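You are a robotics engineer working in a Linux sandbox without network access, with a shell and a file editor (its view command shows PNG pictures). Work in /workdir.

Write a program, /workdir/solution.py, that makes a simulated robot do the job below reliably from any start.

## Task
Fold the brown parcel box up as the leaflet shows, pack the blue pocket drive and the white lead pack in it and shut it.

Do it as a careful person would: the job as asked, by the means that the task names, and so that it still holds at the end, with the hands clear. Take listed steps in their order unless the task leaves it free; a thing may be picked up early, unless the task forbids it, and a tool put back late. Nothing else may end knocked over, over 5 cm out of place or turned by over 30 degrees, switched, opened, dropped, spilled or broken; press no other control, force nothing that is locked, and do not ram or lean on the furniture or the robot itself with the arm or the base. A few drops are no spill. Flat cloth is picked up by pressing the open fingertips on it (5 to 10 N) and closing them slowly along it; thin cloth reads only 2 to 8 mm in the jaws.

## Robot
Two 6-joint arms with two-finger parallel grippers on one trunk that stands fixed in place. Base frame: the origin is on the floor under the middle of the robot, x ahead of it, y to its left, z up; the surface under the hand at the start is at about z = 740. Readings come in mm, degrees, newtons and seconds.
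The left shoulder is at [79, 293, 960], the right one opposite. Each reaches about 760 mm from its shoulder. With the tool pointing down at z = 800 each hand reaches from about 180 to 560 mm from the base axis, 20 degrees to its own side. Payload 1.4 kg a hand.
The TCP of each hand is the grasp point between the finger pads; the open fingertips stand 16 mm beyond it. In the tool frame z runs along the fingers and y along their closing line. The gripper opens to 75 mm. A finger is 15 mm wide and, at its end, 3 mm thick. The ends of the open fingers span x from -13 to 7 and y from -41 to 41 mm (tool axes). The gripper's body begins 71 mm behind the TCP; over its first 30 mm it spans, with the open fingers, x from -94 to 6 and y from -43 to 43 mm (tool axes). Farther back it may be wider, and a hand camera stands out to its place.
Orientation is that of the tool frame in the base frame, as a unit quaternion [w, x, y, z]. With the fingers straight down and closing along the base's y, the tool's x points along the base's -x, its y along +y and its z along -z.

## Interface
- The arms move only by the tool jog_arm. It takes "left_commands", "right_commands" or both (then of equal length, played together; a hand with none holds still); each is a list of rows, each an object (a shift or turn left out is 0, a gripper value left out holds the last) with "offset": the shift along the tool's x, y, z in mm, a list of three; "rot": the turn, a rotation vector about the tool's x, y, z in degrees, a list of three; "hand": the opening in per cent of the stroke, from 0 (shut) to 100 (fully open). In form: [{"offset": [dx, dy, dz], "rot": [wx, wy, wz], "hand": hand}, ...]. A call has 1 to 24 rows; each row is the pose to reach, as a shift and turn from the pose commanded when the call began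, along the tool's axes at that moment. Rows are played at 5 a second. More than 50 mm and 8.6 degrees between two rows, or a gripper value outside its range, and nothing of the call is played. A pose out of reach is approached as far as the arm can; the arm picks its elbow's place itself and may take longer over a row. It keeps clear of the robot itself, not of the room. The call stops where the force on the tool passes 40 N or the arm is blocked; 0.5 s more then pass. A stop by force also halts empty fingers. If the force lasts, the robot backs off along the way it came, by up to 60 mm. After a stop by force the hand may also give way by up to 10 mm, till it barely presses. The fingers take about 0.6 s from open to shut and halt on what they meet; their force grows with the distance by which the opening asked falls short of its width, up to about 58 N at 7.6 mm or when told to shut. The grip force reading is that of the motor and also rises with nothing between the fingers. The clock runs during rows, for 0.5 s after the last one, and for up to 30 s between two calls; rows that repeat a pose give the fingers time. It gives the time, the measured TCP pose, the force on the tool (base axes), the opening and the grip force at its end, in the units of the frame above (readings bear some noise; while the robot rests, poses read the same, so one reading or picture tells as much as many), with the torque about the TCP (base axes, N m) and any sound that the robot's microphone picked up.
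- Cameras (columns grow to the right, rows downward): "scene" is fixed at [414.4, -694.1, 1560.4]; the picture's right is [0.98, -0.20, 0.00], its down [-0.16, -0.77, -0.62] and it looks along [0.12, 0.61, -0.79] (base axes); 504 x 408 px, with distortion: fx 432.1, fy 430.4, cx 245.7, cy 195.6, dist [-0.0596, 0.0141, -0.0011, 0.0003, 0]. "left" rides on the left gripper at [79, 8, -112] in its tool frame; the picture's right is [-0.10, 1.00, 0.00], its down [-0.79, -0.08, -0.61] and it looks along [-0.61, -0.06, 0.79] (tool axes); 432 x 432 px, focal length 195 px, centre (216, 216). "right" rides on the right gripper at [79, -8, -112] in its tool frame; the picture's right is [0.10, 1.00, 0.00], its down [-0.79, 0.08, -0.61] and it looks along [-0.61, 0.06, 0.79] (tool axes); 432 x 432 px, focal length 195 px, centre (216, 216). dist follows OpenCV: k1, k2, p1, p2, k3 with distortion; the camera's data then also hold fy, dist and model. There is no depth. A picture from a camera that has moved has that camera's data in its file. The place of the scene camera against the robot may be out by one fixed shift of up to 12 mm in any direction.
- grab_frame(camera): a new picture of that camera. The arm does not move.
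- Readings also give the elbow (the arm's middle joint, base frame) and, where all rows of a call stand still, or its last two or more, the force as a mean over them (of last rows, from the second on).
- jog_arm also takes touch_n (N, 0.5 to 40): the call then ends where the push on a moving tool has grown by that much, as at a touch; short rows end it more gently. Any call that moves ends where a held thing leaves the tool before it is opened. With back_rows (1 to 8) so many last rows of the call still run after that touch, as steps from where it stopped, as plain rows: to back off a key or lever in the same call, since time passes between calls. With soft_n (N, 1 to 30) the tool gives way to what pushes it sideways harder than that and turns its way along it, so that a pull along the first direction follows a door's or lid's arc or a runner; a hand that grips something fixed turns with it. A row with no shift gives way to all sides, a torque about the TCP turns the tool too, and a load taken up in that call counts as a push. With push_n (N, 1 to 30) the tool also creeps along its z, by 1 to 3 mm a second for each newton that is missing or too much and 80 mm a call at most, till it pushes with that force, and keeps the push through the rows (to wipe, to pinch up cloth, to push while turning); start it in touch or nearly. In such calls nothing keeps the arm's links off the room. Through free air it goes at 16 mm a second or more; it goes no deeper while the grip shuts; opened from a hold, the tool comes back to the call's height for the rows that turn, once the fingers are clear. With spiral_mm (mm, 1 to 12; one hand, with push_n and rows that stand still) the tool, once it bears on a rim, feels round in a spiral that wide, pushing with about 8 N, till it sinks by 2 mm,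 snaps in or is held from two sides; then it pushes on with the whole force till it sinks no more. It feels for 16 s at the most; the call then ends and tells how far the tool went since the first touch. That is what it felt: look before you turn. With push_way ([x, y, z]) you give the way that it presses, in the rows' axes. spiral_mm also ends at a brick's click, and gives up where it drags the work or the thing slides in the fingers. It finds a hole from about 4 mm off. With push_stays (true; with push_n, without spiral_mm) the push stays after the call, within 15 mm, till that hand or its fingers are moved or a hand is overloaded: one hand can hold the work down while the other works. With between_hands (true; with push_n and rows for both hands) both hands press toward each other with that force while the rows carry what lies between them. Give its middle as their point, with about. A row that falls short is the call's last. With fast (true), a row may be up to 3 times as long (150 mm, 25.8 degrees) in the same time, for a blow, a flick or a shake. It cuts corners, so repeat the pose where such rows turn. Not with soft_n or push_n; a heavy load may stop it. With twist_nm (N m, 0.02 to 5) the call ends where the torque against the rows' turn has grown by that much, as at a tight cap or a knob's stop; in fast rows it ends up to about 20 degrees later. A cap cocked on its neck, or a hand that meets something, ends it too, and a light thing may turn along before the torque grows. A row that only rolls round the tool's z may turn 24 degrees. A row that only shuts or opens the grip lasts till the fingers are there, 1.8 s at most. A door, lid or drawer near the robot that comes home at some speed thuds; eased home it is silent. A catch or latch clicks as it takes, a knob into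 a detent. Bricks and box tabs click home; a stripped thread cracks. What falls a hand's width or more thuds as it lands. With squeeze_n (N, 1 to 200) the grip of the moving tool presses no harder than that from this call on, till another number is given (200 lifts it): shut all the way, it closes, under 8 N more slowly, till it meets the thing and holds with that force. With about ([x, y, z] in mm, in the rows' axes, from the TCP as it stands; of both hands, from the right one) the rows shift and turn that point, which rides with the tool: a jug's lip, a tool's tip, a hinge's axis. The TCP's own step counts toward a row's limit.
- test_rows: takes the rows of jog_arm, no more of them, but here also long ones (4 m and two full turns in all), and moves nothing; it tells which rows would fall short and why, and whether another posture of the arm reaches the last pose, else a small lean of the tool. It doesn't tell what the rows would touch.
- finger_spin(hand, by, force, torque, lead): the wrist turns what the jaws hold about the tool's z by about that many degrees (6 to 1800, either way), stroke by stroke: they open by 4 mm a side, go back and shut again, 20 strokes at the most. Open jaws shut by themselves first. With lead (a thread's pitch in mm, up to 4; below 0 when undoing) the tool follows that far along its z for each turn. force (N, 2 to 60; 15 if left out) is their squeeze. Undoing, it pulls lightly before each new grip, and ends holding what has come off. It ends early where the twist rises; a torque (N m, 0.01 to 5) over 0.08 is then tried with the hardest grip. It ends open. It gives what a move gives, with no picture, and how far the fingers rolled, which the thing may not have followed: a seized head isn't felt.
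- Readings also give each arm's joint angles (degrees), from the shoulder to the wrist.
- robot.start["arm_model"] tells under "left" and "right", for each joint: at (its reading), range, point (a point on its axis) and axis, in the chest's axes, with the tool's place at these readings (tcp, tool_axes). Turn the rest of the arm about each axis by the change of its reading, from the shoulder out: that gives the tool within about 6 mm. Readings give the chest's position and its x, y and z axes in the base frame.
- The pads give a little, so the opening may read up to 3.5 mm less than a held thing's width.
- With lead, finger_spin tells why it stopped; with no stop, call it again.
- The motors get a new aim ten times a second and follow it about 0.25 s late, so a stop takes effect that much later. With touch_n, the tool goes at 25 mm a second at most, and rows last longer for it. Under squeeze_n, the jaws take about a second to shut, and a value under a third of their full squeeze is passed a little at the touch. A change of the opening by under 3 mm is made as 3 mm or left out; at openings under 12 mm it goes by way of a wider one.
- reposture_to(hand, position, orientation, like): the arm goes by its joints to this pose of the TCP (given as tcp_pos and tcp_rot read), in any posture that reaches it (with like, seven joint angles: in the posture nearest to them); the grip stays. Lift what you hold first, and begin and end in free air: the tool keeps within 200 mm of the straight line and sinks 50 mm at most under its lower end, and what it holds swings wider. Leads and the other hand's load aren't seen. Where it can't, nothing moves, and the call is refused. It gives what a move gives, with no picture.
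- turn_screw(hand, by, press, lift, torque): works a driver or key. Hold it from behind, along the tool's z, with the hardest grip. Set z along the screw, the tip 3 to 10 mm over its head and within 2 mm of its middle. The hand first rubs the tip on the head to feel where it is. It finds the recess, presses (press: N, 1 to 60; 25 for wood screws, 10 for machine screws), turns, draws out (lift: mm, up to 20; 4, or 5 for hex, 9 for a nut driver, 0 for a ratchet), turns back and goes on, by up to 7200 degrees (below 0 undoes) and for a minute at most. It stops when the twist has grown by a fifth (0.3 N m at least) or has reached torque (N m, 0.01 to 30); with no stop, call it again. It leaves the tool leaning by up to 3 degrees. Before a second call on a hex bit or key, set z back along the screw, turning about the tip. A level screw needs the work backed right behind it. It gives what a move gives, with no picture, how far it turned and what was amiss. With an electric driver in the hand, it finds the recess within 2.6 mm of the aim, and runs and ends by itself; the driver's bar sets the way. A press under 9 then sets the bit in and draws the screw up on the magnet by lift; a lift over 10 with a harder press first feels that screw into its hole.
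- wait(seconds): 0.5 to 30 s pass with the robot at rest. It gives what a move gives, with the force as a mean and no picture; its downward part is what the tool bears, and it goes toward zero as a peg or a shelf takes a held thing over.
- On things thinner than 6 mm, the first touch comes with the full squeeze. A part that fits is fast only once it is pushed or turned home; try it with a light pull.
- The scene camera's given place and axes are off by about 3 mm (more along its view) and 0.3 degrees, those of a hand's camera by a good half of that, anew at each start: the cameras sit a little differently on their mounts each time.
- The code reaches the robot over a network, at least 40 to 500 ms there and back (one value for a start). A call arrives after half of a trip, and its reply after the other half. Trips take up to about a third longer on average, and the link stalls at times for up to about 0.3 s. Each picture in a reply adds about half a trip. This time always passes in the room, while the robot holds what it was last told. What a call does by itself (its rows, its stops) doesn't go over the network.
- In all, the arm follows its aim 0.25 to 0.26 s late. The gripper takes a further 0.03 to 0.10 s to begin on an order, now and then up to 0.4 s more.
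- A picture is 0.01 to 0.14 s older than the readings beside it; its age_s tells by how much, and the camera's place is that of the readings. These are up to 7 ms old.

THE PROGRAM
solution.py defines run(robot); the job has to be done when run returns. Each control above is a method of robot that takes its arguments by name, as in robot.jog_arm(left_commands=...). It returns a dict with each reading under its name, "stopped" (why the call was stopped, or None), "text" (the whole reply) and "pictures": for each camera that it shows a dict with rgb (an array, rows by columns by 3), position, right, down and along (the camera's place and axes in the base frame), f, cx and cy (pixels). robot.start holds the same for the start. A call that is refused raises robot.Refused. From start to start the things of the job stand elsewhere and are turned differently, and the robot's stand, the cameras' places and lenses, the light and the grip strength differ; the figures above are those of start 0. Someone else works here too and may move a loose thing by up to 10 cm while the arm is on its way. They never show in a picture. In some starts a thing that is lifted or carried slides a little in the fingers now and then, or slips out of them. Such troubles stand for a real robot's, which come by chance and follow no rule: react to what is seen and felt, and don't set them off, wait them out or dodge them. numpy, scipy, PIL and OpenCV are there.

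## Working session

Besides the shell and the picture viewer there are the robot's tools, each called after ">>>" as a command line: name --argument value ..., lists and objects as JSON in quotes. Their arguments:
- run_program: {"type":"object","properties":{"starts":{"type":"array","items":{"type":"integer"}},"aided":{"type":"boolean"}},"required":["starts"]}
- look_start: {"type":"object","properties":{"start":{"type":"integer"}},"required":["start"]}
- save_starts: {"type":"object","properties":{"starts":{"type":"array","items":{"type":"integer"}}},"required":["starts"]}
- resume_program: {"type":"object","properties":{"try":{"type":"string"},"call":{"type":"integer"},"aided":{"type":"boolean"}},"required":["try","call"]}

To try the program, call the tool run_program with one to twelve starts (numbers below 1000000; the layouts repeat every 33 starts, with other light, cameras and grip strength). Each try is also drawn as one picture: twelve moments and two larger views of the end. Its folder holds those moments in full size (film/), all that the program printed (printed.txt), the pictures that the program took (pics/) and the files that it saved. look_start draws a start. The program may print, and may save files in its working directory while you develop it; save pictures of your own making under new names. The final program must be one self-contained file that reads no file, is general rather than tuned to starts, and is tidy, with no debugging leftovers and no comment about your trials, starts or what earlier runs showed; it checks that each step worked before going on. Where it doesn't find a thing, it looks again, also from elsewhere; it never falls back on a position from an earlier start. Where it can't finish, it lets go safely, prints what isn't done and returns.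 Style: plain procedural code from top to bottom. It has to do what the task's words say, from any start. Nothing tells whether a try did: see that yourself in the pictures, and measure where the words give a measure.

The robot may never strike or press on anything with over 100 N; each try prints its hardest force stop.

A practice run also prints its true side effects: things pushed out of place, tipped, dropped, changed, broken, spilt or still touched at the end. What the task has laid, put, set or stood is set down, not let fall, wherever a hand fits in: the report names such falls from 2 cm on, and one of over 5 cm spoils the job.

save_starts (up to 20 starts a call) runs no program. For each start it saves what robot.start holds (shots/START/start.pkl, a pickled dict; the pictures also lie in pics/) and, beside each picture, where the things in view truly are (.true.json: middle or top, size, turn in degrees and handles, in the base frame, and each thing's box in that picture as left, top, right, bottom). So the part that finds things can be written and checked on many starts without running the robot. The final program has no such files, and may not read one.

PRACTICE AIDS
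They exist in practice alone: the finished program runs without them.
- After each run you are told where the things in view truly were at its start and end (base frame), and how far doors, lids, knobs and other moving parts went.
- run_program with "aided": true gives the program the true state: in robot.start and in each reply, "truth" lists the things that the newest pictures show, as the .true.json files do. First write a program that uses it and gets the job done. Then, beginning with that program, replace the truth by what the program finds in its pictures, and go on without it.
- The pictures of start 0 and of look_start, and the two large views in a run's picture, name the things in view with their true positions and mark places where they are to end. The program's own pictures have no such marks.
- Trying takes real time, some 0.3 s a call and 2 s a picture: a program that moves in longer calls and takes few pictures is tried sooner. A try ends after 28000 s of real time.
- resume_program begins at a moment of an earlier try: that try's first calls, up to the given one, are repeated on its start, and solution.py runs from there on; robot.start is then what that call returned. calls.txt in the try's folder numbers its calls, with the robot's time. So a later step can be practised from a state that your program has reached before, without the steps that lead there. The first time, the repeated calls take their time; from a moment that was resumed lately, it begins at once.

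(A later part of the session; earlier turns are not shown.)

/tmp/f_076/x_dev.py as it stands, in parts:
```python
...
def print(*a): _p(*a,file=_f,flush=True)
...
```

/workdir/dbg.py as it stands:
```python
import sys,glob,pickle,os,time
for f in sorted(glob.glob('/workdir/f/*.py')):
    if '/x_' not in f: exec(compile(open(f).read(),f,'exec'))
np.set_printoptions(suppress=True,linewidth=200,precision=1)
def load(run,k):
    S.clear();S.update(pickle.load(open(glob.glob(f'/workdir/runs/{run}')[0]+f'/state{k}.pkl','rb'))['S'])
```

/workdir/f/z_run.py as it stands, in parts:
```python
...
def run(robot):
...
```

View /workdir/runs/077_start34/film.png

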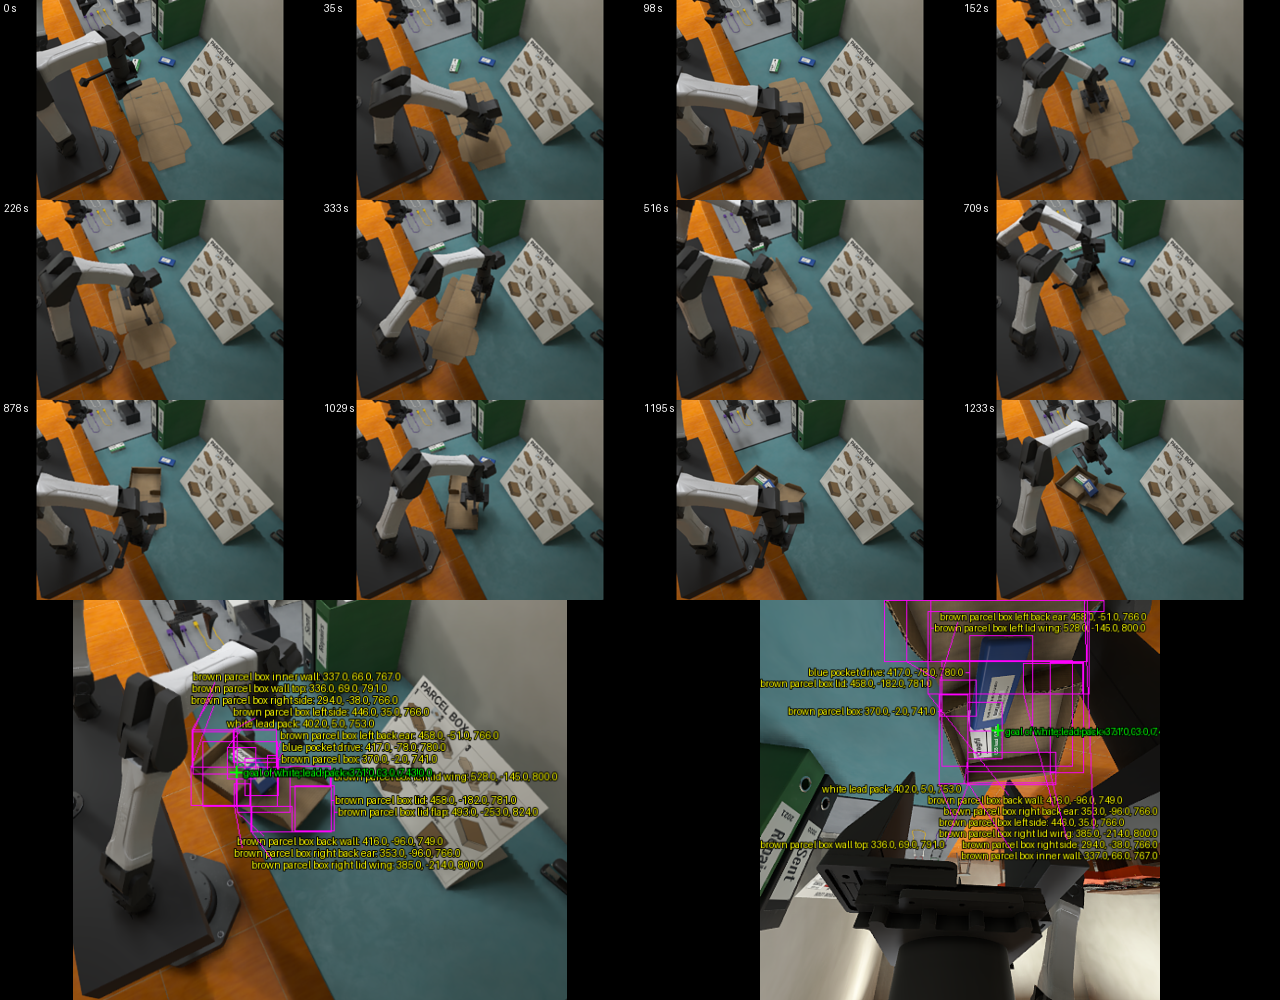

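```bash
cd /workdir && dmesg 2>/dev/null | tail -5; tail -n 3 runs/077_start49/out.txt; tail -n 3 runs/077_start63/out.txt; python3 - <<'E'
import subprocess,resource
subprocess.run('python3 mock.py 63',shell=True);print('maxrss MB',resource.getrusage(resource.RUSAGE_CHILDREN).ru_maxrss/1024)
E
cat t16.py; python3 t16.py 077_start34 486 532; python3 t16.py 077_start36 502 552
```

```text
118 t272 look [ 463 -200  168] err [-0.5  0.3  0.2] 
127 t299 look [ 460 -201  167] err [-0.6 -2.  -0.5] s-=64(62)
137 t330 look [ 439 -197  169] err [ 0.5 -1.7  0.2] s-=75(74) fe-=-2(-1) be-=-0(-1)
134 t300 look [ 294 -110  167] err [-0.8 -0.6 -0.3] s-=79(78) fe-=-1(-0) be-=0(-0)
142 t320 look [ 287 -109  167] err [-0.6 -1.8 -0.2] s-=83(82) fe-=-1(-1) be-=-1(-1)
144 t321 look [ 286 -108  167] err [-1.7 -0.7  0. ] s+=-1(0)
63 |1 move_[425 210 15] move_[305 210 30] home[364 -84 180] |2 drag_[330 -148 172] carry[372 -108 174] carry[348 -120 174] |3 carry[396 -96 174] carry[356 -84 180] |4 carry[372 -84 180] |5 carry[356 -84 174] |6 |7 move_[392 -92 -6] move_[321 -84 -6] |8  t 1112 pics 78 cpu 25
maxrss MB 677.5703125
exec(open('dbg.py').read())
r=sys.argv[1];load(r,1)
for it in S['items']: print(it['name'],it['place'],choose_grip(it))
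C=pickle.load(open(f'runs/{r}/calls.pkl','rb'));B=pose_of(S['box'])
for c in C:
    if int(sys.argv[2])<=c['n']<=int(sys.argv[3]):
        print(c['n'],'<'.join(c['who'][:3]),*[f"{at(on_table(c['place'],S['box']['flip']),t[0]).round()} F{t[1].round()} g{t[2]:.0f}" for t in c['tips'].values()],*[f"{k[:5]}{v[:3].round()}" for k,v in c['P'].items() if k[:2] in('bl','wh','ri')],c['odd'] and c['odd'][0][:70])
for s in pickle.load(open(f'runs/{r}/shots.pkl','rb')):
    if int(sys.argv[2])<=s['n']<=int(sys.argv[3]): print(s['n'],s['cam'],np.round(s['pic']['position']),np.round(s['pic']['along'],2))
lead pack [524.  84. 140.] (5, 'left', 1, 20)
pocket drive [704.  40.  40.] (np.float64(-29.798432498898745), 'left', 1, 28)
487 travel:640<park:676<take:1706 [ 299. -438.  929.] F[ 2. -0. -0.] g75 blue [705.  28. -50.] white[476. 285.   0.] ring [878. 260. -90.] []
488 travel:640<take:1711<move_item:1751 [482. 285. 914.] F[-3.  0.  0.] g75 blue [705.  28. -50.] white[476. 285.   0.] ring [878. 260. -90.] []
489 take:1712<move_item:1751<act:1820 [483. 283. 824.] F[ 3. -0.  1.] g75 blue [705.  28. -50.] white[476. 285.   0.] ring [878. 260. -90.] []
491 take:1721<move_item:1751<act:1820 [476. 287. 745.] F[1. 1. 2.] g66 blue [705.  28. -50.] white[476. 285.   0.] ring [878. 260. -90.] []
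492 take:1722<move_item:1751<act:1820 [477. 287. 744.] F[-0. -0. -0.] g49 blue [705.  28. -50.] white[477. 286.   0.] ring [878. 260. -90.] []
493 move_item:1757<act:1820<pack_item:1823 [491. -20. 810.] F[ 0. -1.  1.] g49 blue [705.  28. -50.] white[484. -28. -84.] ring [878. 260. -90.] []
494 move_item:1757<act:1820<pack_item:1823 [491. -20. 810.] F[-3.  2. -1.] g49 blue [705.  28. -50.] white[484. -28. -84.] ring [878. 260. -90.] []
495 move_item:1761<act:1820<pack_item:1823 [491. -20. 751.] F[-1.  2.  3.] g49 blue [705.  28. -50.] white[484. -28. -84.] ring [878. 260. -90.] []
496 move_item:1764<act:1820<pack_item:1823 [490. -21. 837.] F[ 0. -0. -1.] g57 blue [705.  28. -50.] white[485. -28. -84.] ring [878. 260. -90.] []
497 rise:664<view_from:728<view_of_box:844 [491. -20. 919.] F[ 4. -3. -2.] g57 blue [705.  28. -50.] white[485. -28. -84.] ring [878. 260. -90.] []
498 travel:640<view_from:729<view_of_box:844 [450.  17. 916.] F[-3.  4.  2.] g75 blue [705.  28. -50.] white[485. -28. -84.] ring [878. 260. -90.] []
500 travel:640<view_from:729<look_at_item:1670 [566. 114. 919.] F[-5.  1.  2.] g75 blue [705.  28. -50.] white[485. -28. -84.] ring [881. 175. -90.] []
502 travel:640<drag:1026<pull_nearer:1687 [714.  24. 828.] F[-5.  2. -1.] g6 blue [705.  28. -50.] white[485. -28. -84.] ring [878. 260. -90.] []
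503 drag:1027<pull_nearer:1687<within_reach:1699 [711.  24. 759.] F[ 4. -3.  1.] g0 blue [705.  28. -50.] white[485. -28. -84.] ring [878. 260. -90.] []
504 drag:1029<pull_nearer:1687<within_reach:1699 [620.  84. 763.] F[-5.  3. 11.] g0 blue [664.  51. -50.] white[437.   4. -82.] ring [878. 260. -90.] []
505 rise:664<drag:1030<pull_nearer:1687 [621.  83. 773.] F[-2.  2. -6.] g0 blue [664.  51. -50.] white[436.   5. -81.] ring [878. 260. -90.] []
506 rise:664<view_from:728<look_at_item:1670 [618.  82. 883.] F[-2.  1. -2.] g0 blue [664.  51. -50.] white[436.   5. -81.] ring [881. 175. -90.] []
507 anchor:616<travel:629<view_from:729 blue [664.  51. -50.] white[436.   5. -81.] ring [881. 175. -90.] []
508 travel:640<view_from:729<look_at_item:1670 [585. 116. 916.] F[ 5. -2. -2.] g75 blue [664.  51. -50.] white[436.   5. -81.] ring [881. 175. -90.] []
510 travel:640<view_from:729<look_at_item:1670 [578. 105. 916.] F[-6.  1.  1.] g75 blue [664.  51. -50.] white[436.   5. -81.] ring [881. 175. -90.] []
512 travel:640<drag:1026<pull_nearer:1687 [673.  49. 828.] F[ 1. -1.  2.] g6 blue [664.  51. -50.] white[436.   5. -81.] ring [878. 260. -90.] []
513 drag:1027<pull_nearer:1687<within_reach:1699 [673.  51. 760.] F[ 4. -2.  2.] g0 blue [664.  51. -50.] white[436.   5. -81.] ring [881. 175. -90.] []
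514 drag:1029<pull_nearer:1687<within_reach:1699 [581. 110. 761.] F[-5.  3. 11.] g0 blue [612.  84. -50.] white[399.  28. -81.] ring [881. 175. -90.] []
515 rise:664<drag:1030<pull_nearer:1687 [580. 110. 776.] F[-1.  1. -3.] g0 blue [612.  84. -50.] white[395.  31. -80.] ring [881. 175. -90.] []
516 rise:664<view_from:728<look_at_item:1670 [578. 110. 882.] F[-1.  0. -1.] g0 blue [612.  84. -50.] white[395.  31. -80.] ring [881. 175. -90.] []
517 anchor:616<travel:629<view_from:729 blue [612.  84. -50.] white[395.  31. -80.] ring [881. 175. -90.] []
518 travel:640<view_from:729<look_at_item:1670 [573. 130. 920.] F[-0.  1.  1.] g75 blue [612.  84. -50.] white[395.  31. -80.] ring [881. 175. -90.] []
520 travel:640<take:1711<move_item:1751 [586. 105. 920.] F[10. -4. -2.] g75 blue [612.  84. -50.] white[395.  31. -80.] ring [881. 175. -90.] []
521 take:1712<move_item:1751<act:1820 [612.  97. 829.] F[ 0. -1.  2.] g75 blue [612.  84. -50.] white[395.  31. -80.] ring [878. 260. -90.] []
523 take:1721<move_item:1751<act:1820 [618.  87. 749.] F[ 5. -2.  1.] g70 blue [612.  84. -50.] white[395.  31. -80.] ring [881. 175. -90.] []
524 take:1722<move_item:1751<act:1820 [619.  86. 748.] F[ 5. -3.  0.] g54 blue [613.  85. -50.] white[395.  31. -80.] ring [881. 175. -90.] []
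525 move_item:1757<act:1820<pack_item:1823 [422. -27. 814.] F[-3.  2. -2.] g53 blue [414. -29. -84.] white[395.  31. -80.] ring [881. 175. -90.] []
526 move_item:1761<act:1820<pack_item:1823 [423. -46. 779.] F[ 6. -5. 32.] g54 blue [420. -51. -85.] white[398.  19. -80.] ring [881. 175. -90.] []
527 move_item:1764<act:1820<pack_item:1823 [421. -29. 838.] F[-2.  1. -0.] g61 blue [417. -78. -84.] white[402.   5. -69.] ring [881. 175. -90.] []
528 rise:664<view_from:728<view_of_box:844 [419. -28. 916.] F[ 1.  0. -0.] g61 blue [417. -78. -84.] white[402.   5. -69.] ring [881. 175. -90.] []
529 travel:640<view_from:729<view_of_box:844 [449.  16. 917.] F[ 0.  0. -1.] g75 blue [417. -78. -84.] white[402.   5. -69.] ring [881. 175. -90.] []
531 travel:640<park:676<take:1706 [298. 381. 931.] F[-2.  1.  1.] g75 blue [417. -78. -84.] white[402.   5. -69.] ring [881. 175. -90.] []
532 travel:640<take:1711<move_item:1751 [ 423. -105.  918.] F[ 4.  2. -1.] g75 blue [417. -78. -84.] white[402.   5. -69.] ring [881. 175. -90.] []
486 right [ 498. -388. 1037.] [-0.2  0.7 -0.7]
490 left [357. 294. 919.] [ 0.8 -0.1 -0.5]
499 left [ 441.  140. 1006.] [ 0.  -0.9 -0.5]
501 left [527. 246. 986.] [ 0.2 -0.9 -0.3]
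509 left [508. 232. 983.] [ 0.5 -0.8 -0.3]
511 left [503. 223. 983.] [ 0.5 -0.8 -0.3]
519 left [495. 246. 987.] [ 0.5 -0.8 -0.3]
522 left [530. 204. 905.] [ 0.5 -0.8 -0.4]
530 left [ 440.  139. 1006.] [ 0.  -0.9 -0.5]
lead pack [360. 260.  20.] (5, 'left', 1, 20)
pocket drive [504. 260.  75.] (5, 'left', 1, 20)
503 travel:640<park:676<take:1706 [ 298. -438.  931.] F[-2.  1.  2.] g75 blue [543. 333. -12.] white[390. 347. 174.] ring [828. 410. -90.] []
504 travel:640<take:1711<move_item:1751 [359. 264. 911.] F[ 0. -0.  1.] g75 blue [543. 333. -12.] white[390. 347. 174.] ring [828. 410. -90.] []
505 take:1712<move_item:1751<act:1820 [361. 265. 832.] F[-0.  0.  2.] g75 blue [543. 333. -12.] white[390. 347. 174.] ring [828. 410. -90.] []
507 rise:664<take:1710<move_item:1751 [361. 264. 913.] F[ 2. -1. -2.] g75 blue [543. 333. -12.] white[390. 347. 174.] ring [828. 410. -90.] []
508 travel:640<take:1711<move_item:1751 [384. 343. 912.] F[ 1. -1. -1.] g75 blue [543. 333. -12.] white[390. 347. 174.] ring [828. 410. -90.] []
509 take:1712<move_item:1751<act:1820 [383. 344. 829.] F[ 1. -1.  2.] g75 blue [543. 333. -12.] white[390. 347. 174.] ring [828. 410. -90.] []
511 take:1721<move_item:1751<act:1820 [382. 347. 748.] F[-0.  1.  2.] g66 blue [543. 333. -12.] white[390. 347. 174.] ring [828. 410. -90.] []
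512 take:1722<move_item:1751<act:1820 [381. 346. 747.] F[-2.  1.  0.] g49 blue [543. 333. -12.] white[390. 349. 174.] ring [828. 410. -90.] []
513 move_item:1757<act:1820<pack_item:1823 [464.  95. 814.] F[ 7.  0. -0.] g49 blue [543. 333. -12.] white[468.  90. 100.] ring [828. 410. -90.] []
514 move_item:1757<act:1820<pack_item:1823 [487.  23. 812.] F[-8. -3. -1.] g49 blue [543. 333. -12.] white[488.  19.  78.] ring [828. 410. -90.] []
515 move_item:1761<act:1820<pack_item:1823 [488.  22. 753.] F[-5. -1.  6.] g49 blue [543. 333. -12.] white[489.  17.  78.] ring [828. 410. -90.] []
516 move_item:1764<act:1820<pack_item:1823 [488.  21. 838.] F[ 0.  1. -2.] g56 blue [543. 333. -12.] white[490.  17.  78.] ring [828. 410. -90.] []
517 rise:664<view_from:728<view_of_box:844 [488.  23. 914.] F[ 3.  1. -1.] g56 blue [543. 333. -12.] white[490.  17.  78.] ring [828. 410. -90.] []
518 travel:640<view_from:729<view_of_box:844 [458.  64. 912.] F[-1. -0. -1.] g74 blue [543. 333. -12.] white[490.  17.  78.] ring [828. 410. -90.] []
520 travel:640<take:1711<move_item:1751 [501. 261. 910.] F[-2.  0.  0.] g74 blue [543. 333. -12.] white[490.  17.  78.] ring [831. 325. -90.] []
521 take:1712<move_item:1751<act:1820 [501. 260. 827.] F[-0. -0.  2.] g74 blue [543. 333. -12.] white[490.  17.  78.] ring [831. 325. -90.] []
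523 rise:664<take:1710<move_item:1751 [503. 259. 911.] F[-0.  0. -1.] g74 blue [543. 333. -12.] white[490.  17.  78.] ring [831. 325. -90.] []
524 travel:640<take:1711<move_item:1751 [539. 335. 914.] F[ 5. -1. -1.] g74 blue [543. 333. -12.] white[490.  17.  78.] ring [828. 410. -90.] []
525 take:1712<move_item:1751<act:1820 [540. 335. 828.] F[-1. -0.  2.] g74 blue [543. 333. -12.] white[490.  17.  78.] ring [828. 410. -90.] []
527 take:1721<move_item:1751<act:1820 [541. 329. 748.] F[-2.  2.  2.] g70 blue [543. 333. -12.] white[487.  -9.  78.] ring [828. 410. -90.] []
528 take:1722<move_item:1751<act:1820 [541. 329. 747.] F[ 1. -0.  3.] g54 blue [543. 333. -12.] white[487.  -9.  78.] ring [828. 410. -90.] []
529 move_item:1757<act:1820<pack_item:1823 [436.  77. 814.] F[-5. -1. -1.] g54 blue [439.  79. -89.] white[487.  -9.  78.] ring [828. 410. -90.] []
530 move_item:1757<act:1820<pack_item:1823 [419.  36. 812.] F[ 4.  1. -0.] g54 blue [ 421.   37. -102.] white[487.  -9.  78.] ring [828. 410. -90.] []
531 move_item:1761<act:1820<pack_item:1823 [414.  37. 769.] F[ 2.  3. 29.] g54 blue [ 420.   40. -106.] white[487.  -9.  78.] ring [828. 410. -90.] []
532 move_item:1764<act:1820<pack_item:1823 [416.  37. 836.] F[ 0.  1. -2.] g61 blue [ 418.   39. -105.] white[487.  -9.  78.] ring [828. 410. -90.] []
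533 rise:664<view_from:728<view_of_box:844 [414.  38. 910.] F[ 0.  0. -2.] g61 blue [ 418.   39. -105.] white[487.  -9.  78.] ring [828. 410. -90.] []
534 travel:640<view_from:729<view_of_box:844 [458.  61. 910.] F[-9. -2.  0.] g75 blue [ 418.   39. -105.] white[487.  -9.  78.] ring [828. 410. -90.] []
536 travel:640<view_from:729<survey_view:869 [420. 329. 939.] F[-4.  1.  1.] g75 blue [ 418.   39. -105.] white[487.  -9.  78.] ring [828. 410. -90.] []
539 travel:640<take:1711<move_item:1751 [414.  54. 916.] F[ 6.  4. -2.] g75 blue [ 418.   39. -105.] white[487.  -9.  78.] ring [828. 410. -90.] []
540 take:1712<move_item:1751<act:1820 [416.  58. 830.] F[-1. -0.  1.] g75 blue [ 418.   39. -105.] white[487.  -9.  78.] ring [828. 410. -90.] []
542 rise:664<view_from:728<survey_view:869 [416.  61. 912.] F[ 0. -1. -1.] g75 blue [ 418.   39. -105.] white[487.  -9.  78.] ring [828. 410. -90.] []
543 travel:640<view_from:729<survey_view:869 [420. 327. 939.] F[-4.  1.  2.] g75 blue [ 418.   39. -105.] white[487.  -9.  78.] ring [828. 410. -90.] []
546 travel:640<view_from:729<view_of_box:844 [454.  34. 914.] F[ 4.  2. -1.] g75 blue [ 418.   39. -105.] white[487.  -9.  78.] ring [828. 410. -90.] []
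548 travel:640<view_from:729<survey_view:869 [419. 332. 938.] F[-3.  1.  0.] g75 blue [ 418.   39. -105.] white[487.  -9.  78.] ring [828. 410. -90.] []
551 travel:640<take:1711<move_item:1751 [418.  58. 912.] F[ 4.  2. -1.] g75 blue [ 418.   39. -105.] white[487.  -9.  78.] ring [828. 410. -90.] []
552 take:1712<move_item:1751<act:1820 [416.  56. 830.] F[-0.  0.  1.] g75 blue [ 418.   39. -105.] white[487.  -9.  78.] ring [828. 410. -90.] []
502 left [ 532.  378. 1040.] [-0.2 -0.7 -0.7]
506 left [329. 382. 926.] [ 0.2 -0.8 -0.6]
510 left [265. 369. 922.] [ 0.8 -0.1 -0.5]
519 left [ 494.  182. 1002.] [-0.2 -0.8 -0.5]
522 left [388. 300. 920.] [ 0.8 -0.3 -0.5]
526 left [425. 370. 921.] [ 0.8 -0.2 -0.5]
535 left [ 494.  179. 1000.] [-0.2 -0.8 -0.5]
537 left [ 430.  454. 1031.] [-0.1 -0.8 -0.5]
538 scene [ 356. -637. 1615.] [ 0.1  0.6 -0.8]
541 left [440. 142. 955.] [-0.2 -0.6 -0.8]
544 left [ 431.  452. 1031.] [-0.1 -0.8 -0.5]
545 scene [ 356. -637. 1615.] [ 0.1  0.6 -0.8]
547 left [ 488.  153. 1004.] [-0.2 -0.8 -0.5]
549 left [ 430.  457. 1029.] [-0.1 -0.8 -0.5]
550 scene [ 356. -637. 1615.] [ 0.1  0.6 -0.8]
```

```bash
cd /workdir; wc -l f/*.py; cat f/z_run.py; cat f/a_geometry.py
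```

```text
   228 f/a_geometry.py
   104 f/b_things.py
   198 f/c_vision.py
   168 f/d_motion.py
   239 f/e_look.py
   167 f/f_place.py
   515 f/g_fold.py
   190 f/h_items.py
    84 f/x_dev.py
    12 f/x_e1.py
    25 f/x_e2.py
     3 f/x_e3.py
     8 f/x_e4.py
    27 f/x_e5.py
     8 f/x_e6.py
    19 f/x_e7.py
    69 f/z_run.py
  2064 total
# ---------------------------------------------------------------- the job

def begin(robot):
    cameras = {name: new_view(picture)['pose'] for name, picture in robot.start['pictures'].items()}
    poses = {hand: read_pose(robot.start, hand) for hand in HANDS}
    S.clear()
    S.update(robot=robot, reply=robot.start, command=poses, jaws={hand: OPEN for hand in HANDS},
             fit={hand: ARM_MEAN for hand in HANDS}, camera={hand: inv(poses[hand]) @ cameras[hand] for hand in HANDS},
             box=new_box(), air=np.full(CELLS, 999.0), views=[],
             trail=[], adrift=set(), clicks=0, stops=0, carrying=False, calibrated=False,
             items=[new_item('lead pack', 'white', 100, 50, 20), new_item('pocket drive', 'blue', 98, 54, 17)])
    S['camera']['scene'] = cameras['scene']


def look_around():
    until('Calibrating the arms', lambda: S['calibrated'], calibrate, 3)
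    survey()
    S['box']['flip'] = 1.0 if cos(S['box']['place'][2]) < 0 else -1.0
    S['front hand'], S['back hand'] = HANDS[::int(S['box']['flip'])]


def clear_the_table():
    jobs = [ear_needs(end, s) for end in MARK for s in MARK] + [front_needs()]
    choose_home(jobs)
    zone = np.vstack([swept_points(job) for job in jobs])
    zone = at(on_table(S['home'], S['box']['flip']), zone[zone[:, 2] < 30])
    for item in sorted(S['items'], key=lambda item: item['place'][0]):
        set_aside(item, zone)


def fold_sides():
    fold_alone('side-', 81.5, 14)
    fold_alone('side+', 81.5, 14)


def fold_ears():
    for end in (-1, 1):
        for s in (1, -1):
            fold_ear(end, s)


def fold_flap_and_wings():
    fold_alone('flap', 55, 10)
    fold_alone('wing+', 88.5, 14)
    fold_alone('wing-', 88.5, 14)


def pack_items():
    for item, s in zip(S['items'], (-1, 1)):
        pack_item(item, s)


STEPS = [look_around, clear_the_table, fold_sides, fold_ears, fold_front, fold_flap_and_wings, raise_back, pack_items,
         shut_lid]


def run(robot):
    begin(robot)
    for k, step in enumerate(STEPS):
        try:
            step()
        except Failed as trouble:
            print(f'Stopped: {trouble}. Not done:', ', '.join(left.__name__.replace('_', ' ') for left in STEPS[k:]))
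            break
    else:
        print('The box is folded, packed and shut.')
    for hand in HANDS:
        with suppress(Failed):
            park(hand)
"""Folds a parcel box from its flat blank, packs the drive and the lead pack in it and shuts it."""
import re
from contextlib import suppress

import cv2
import numpy as np
from scipy.optimize import least_squares
from scipy.spatial.transform import Rotation

X, Y, Z = np.eye(3)
NONE = np.zeros(3)
HANDS = ('left', 'right')
SIDE = {'left': 1.0, 'right': -1.0}
TABLE = 740.0
TIP = 16.0
OPEN = 75.0

# What is known during a run: the robot, its last reply, the commanded poses, the fitted arms, the things.
S = {}


class Failed(Exception):
    """A step that did not work."""


# ---------------------------------------------------------------- geometry

def sin(degrees):
    return np.sin(np.radians(degrees))


def cos(degrees):
    return np.cos(np.radians(degrees))


def bearing(y, x):
    return np.degrees(np.arctan2(y, x))


def wrapped(degrees):
    return (degrees + 180) % 360 - 180


def dot(a, b):
    return (a * b).sum(-1)


def unit(v):
    return np.asarray(v, float) / (np.linalg.norm(v, axis=-1, keepdims=True) + 1e-12)


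def turn(axis, degrees=1.0):
    return cv2.Rodrigues(np.radians(degrees) * np.asarray(axis, float))[0]


def turn_vector(R):
    return np.degrees(Rotation.from_matrix(R).as_rotvec())


def frame(p=NONE, R=np.eye(3)):
    T = np.eye(4)
    T[:3, :3], T[:3, 3] = R, p
    return T


def inv(T):
    return frame(-T[:3, :3].T @ T[:3, 3], T[:3, :3].T)


def at(T, points):
    return np.asarray(points, float) @ T[:3, :3].T + T[:3, 3]


def spread_over(frames, points):
    return points @ frames[:, :3, :3].transpose(0, 2, 1) + frames[:, None, :3, 3]


def blend(A, B, t):
    R = A[:3, :3] @ turn(turn_vector(A[:3, :3].T @ B[:3, :3]), t)
    return frame(A[:3, 3] + t * (B[:3, 3] - A[:3, 3]), R)


def apart(A, B):
    return np.linalg.norm(A[:3, 3] - B[:3, 3]), np.linalg.norm(turn_vector(A[:3, :3].T @ B[:3, :3]))


def on_table(places, flip=1.0):
    """Frames on the table for places (x, y, heading); a flip of -1 mirrors the frame's x."""
    x, y, heading = np.moveaxis(np.asarray(places, float), -1, 0)
    T = np.tile(np.eye(4), x.shape + (1, 1))
    T[..., 0, 0], T[..., 1, 0] = flip * cos(heading), flip * sin(heading)
    T[..., 0, 1], T[..., 1, 1] = -sin(heading), cos(heading)
    T[..., 0, 3], T[..., 1, 3], T[..., 2, 3] = x, y, TABLE
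    return T


def lattice(*ranges):
    return np.stack(np.meshgrid(*ranges, indexing='ij'), -1).reshape(-1, len(ranges)).astype(float)


def around(reach, step):
    return np.arange(-int(reach / step), int(reach / step) + 1) * float(step)


def tool_axes(camera_side, lean=0.0):
    """Axes of a tool that points down, its camera to that side and its top leaning the same way."""
    x = unit(camera_side)
    return turn(np.cross(Z, x), lean) @ np.column_stack([x, np.cross(-Z, x), -Z])


def touch(point, R, gap=0.0, push=NONE, way=X, across=-3.0, jaws=None):
    """A waypoint: of jaws open by gap, the fingertip that lies that way is at the point and pushes so there."""
    point = np.asarray(point, float)
    pose = frame(point - R @ (across, np.sign(R[:, 1] @ way) * gap / 2, TIP), R)
    return dict(pose=pose, jaws=gap if jaws is None else jaws, push=np.asarray(push, float), point=point)


def moved(T, waypoint):
    """The waypoint carried along by T; a mirroring T swaps the fingers."""
    pose = T @ waypoint['pose'] @ np.diag([1, np.sign(np.linalg.det(T)), 1, 1])
    return dict(waypoint, pose=pose, push=T[:3, :3] @ waypoint['push'], point=at(T, waypoint['point']))


def beside(waypoint, shift, jaws=None):
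    """The waypoint shifted, with no push."""
    return dict(moved(frame(shift), waypoint), push=NONE, jaws=waypoint['jaws'] if jaws is None else jaws)


# ---------------------------------------------------------------- the arms

UPPER, FORE, WRIST, FORE_BEND = 264.0, 252.2, 74.0, 103.77
WRIST_IN_TOOL = np.array([-44.0, 0.0, -166.3])
LOW = np.array([-140.0, -88.0, 16.0, -88.0, -88.0, -118.0])
HIGH = np.array([140.0, 118.0, 175.0, 88.0, 88.0, 118.0])
LONGEST, STAND = 514.0, 162.0
TOOL_CORNERS = np.array([(105, 0, -112), (-94, 45, -85), (-94, -45, -85), (0, 70, -60), (0, -70, -60)])

# What is fitted for each arm: joint offsets, shift and tilt of its mount, turn and shift of its camera.
ARM_MEAN = np.array([0, 0.5, 0, 0, 0, 0] + [0, 0, -2] + [0, -1.0] + [0, 0, 0] + [0, 0, 0], float)
ARM_SPREAD = np.array([1.5, 1, 1, 3, 3, 3] + [10, 6, 4] + [0.3, 0.4] + [0.2] * 3 + [1.5] * 3, float)

# Degrees for each N m: what a joint bends unread, and what its motor yields; then its play in degrees.
SAG = np.array([0.03, 0.03, 0.06, 0.2, 0.38, 0.12])
GIVE = np.array([0.22, 0.19, 0.28, 4.4, 4.8, 4.6])
PLAY = np.array([0.0, 0.0, 0.0, 0.1, 0.12, 0.2])


def arm_base(hand):
    return np.array([60.0, 300.0 * SIDE[hand], 960.0])


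def chain(hand, q):
    """Points and axes of the six joints, and the tool's pose."""
    out, across, _ = turn(Z, q[0]).T
    rise = np.array([90 - q[1], FORE_BEND - q[1] - q[2], 90 - q[1] - q[2] - q[3]])
    links = np.outer(cos(rise), out) + np.outer(sin(rise), Z)
    shoulder = arm_base(hand) + 20 * out
    elbow = shoulder + UPPER * links[0]
    knuckle = elbow + FORE * links[1]
    wrist = knuckle + WRIST * links[2]
    hinge = sin(rise[2]) * out - cos(rise[2]) * Z
    R = np.column_stack([hinge, across, links[2]]) @ turn(X, q[4]) @ turn(Z, q[5])
    points = np.array([arm_base(hand), shoulder, elbow, knuckle, wrist, wrist])
    return points, np.array([Z, across, across, across, hinge, R[:, 2]]), frame(wrist - R @ WRIST_IN_TOOL, R)


def joints_for(hand, T):
    """Joint angles for tool poses, and by how many mm the arm could stretch farther."""
    R = T[..., :3, :3]
    wrist = R @ WRIST_IN_TOOL + T[..., :3, 3] - arm_base(hand)
    out = unit(wrist * (1, 1, 0))
    across = np.cross(Z, out)
    lean = np.clip(dot(R[..., 2], across), -0.9999, 0.9999)
    link = unit(R[..., 2] - lean[..., None] * across)
    hinge = np.cross(across, link)
    knuckle = wrist - WRIST * link
    r, h = dot(knuckle, out) - 20, knuckle[..., 2]
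    d = np.clip(np.hypot(r, h), 20, UPPER + FORE - 0.01)
    q1 = 90 - bearing(h, r) - np.degrees(np.arccos((UPPER**2 + d**2 - FORE**2) / (2 * UPPER * d)))
    q2 = np.degrees(np.arccos((d**2 - UPPER**2 - FORE**2) / (2 * UPPER * FORE))) + FORE_BEND - 90
    pitch = wrapped(bearing(link[..., 2], dot(link, out)) + 90) - 90
    q = np.stack([bearing(out[..., 1], out[..., 0]), q1, q2, 90 - q1 - q2 - pitch, -np.degrees(np.arcsin(lean)),
                  bearing(-dot(R[..., 1], hinge), dot(R[..., 0], hinge))], -1)
    return q, LONGEST - np.hypot(r, h)


def joint_errors(hand, q, fit):
    """True minus read joint angles: offsets, and sag and play under the arm's weight."""
    points, axes, T = chain(hand, q)
    centres = np.array([points[0], (points[1] + points[2]) / 2, (points[2] + points[3]) / 2,
                        (points[3] + points[4]) / 2, at(T, (-44, 0, -150)), at(T, (-35, 0, -85))])
    weights = np.triu(np.tile([0.0, 14.7, 9.8, 4.9, 3.9, 6.9], (6, 1)))
    lever = (weights @ centres - weights.sum(1)[:, None] * points) / 1000
    torque = lever[:, 0] * axes[:, 1] - lever[:, 1] * axes[:, 0]
    return fit[:6] + SAG * torque + PLAY * np.tanh(torque / 0.05)


def mount(hand, fit):
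    return frame(arm_base(hand) + fit[6:9], turn((*fit[9:11], 0))) @ frame(-arm_base(hand))


def true_pose(hand, read, fit):
    q = joints_for(hand, read)[0]
    return mount(hand, fit) @ chain(hand, q + joint_errors(hand, q, fit))[2]


def command_for(hand, waypoint):
    """The pose to command so that the soft arm truly stands at the waypoint and pushes as it says."""
    fit = S['fit'][hand]
    back = inv(mount(hand, fit))
    q = joints_for(hand, back @ waypoint['pose'])[0]
    points, axes, _ = chain(hand, q)
    torque = dot(np.cross(at(back, waypoint['point']) - points, waypoint['push']), axes) / 1000
    return chain(hand, np.clip(q - joint_errors(hand, q, fit) + GIVE * torque, LOW, HIGH))[2]


def reach_margin(hand, T):
    """How far true tool poses are from the arm's limits and the robot's stand, in degrees or steps of 3 mm."""
    fit = S['fit'][hand]
    q, stretch = joints_for(hand, inv(mount(hand, fit)) @ T)
    q = q - fit[:6]
    nearest = (T[..., 0, :3] @ TOOL_CORNERS.T).min(-1) + T[..., 0, 3]
    return np.minimum(np.minimum(q - LOW, HIGH - q).min(-1), np.minimum(stretch, nearest - STAND) / 3)


def read_pose(reply, hand):
    w, x, y, z = reply[hand + '_tcp_rot']
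    return frame(reply[hand + '_tcp_pos'], Rotation.from_quat([x, y, z, w]).as_matrix())
```

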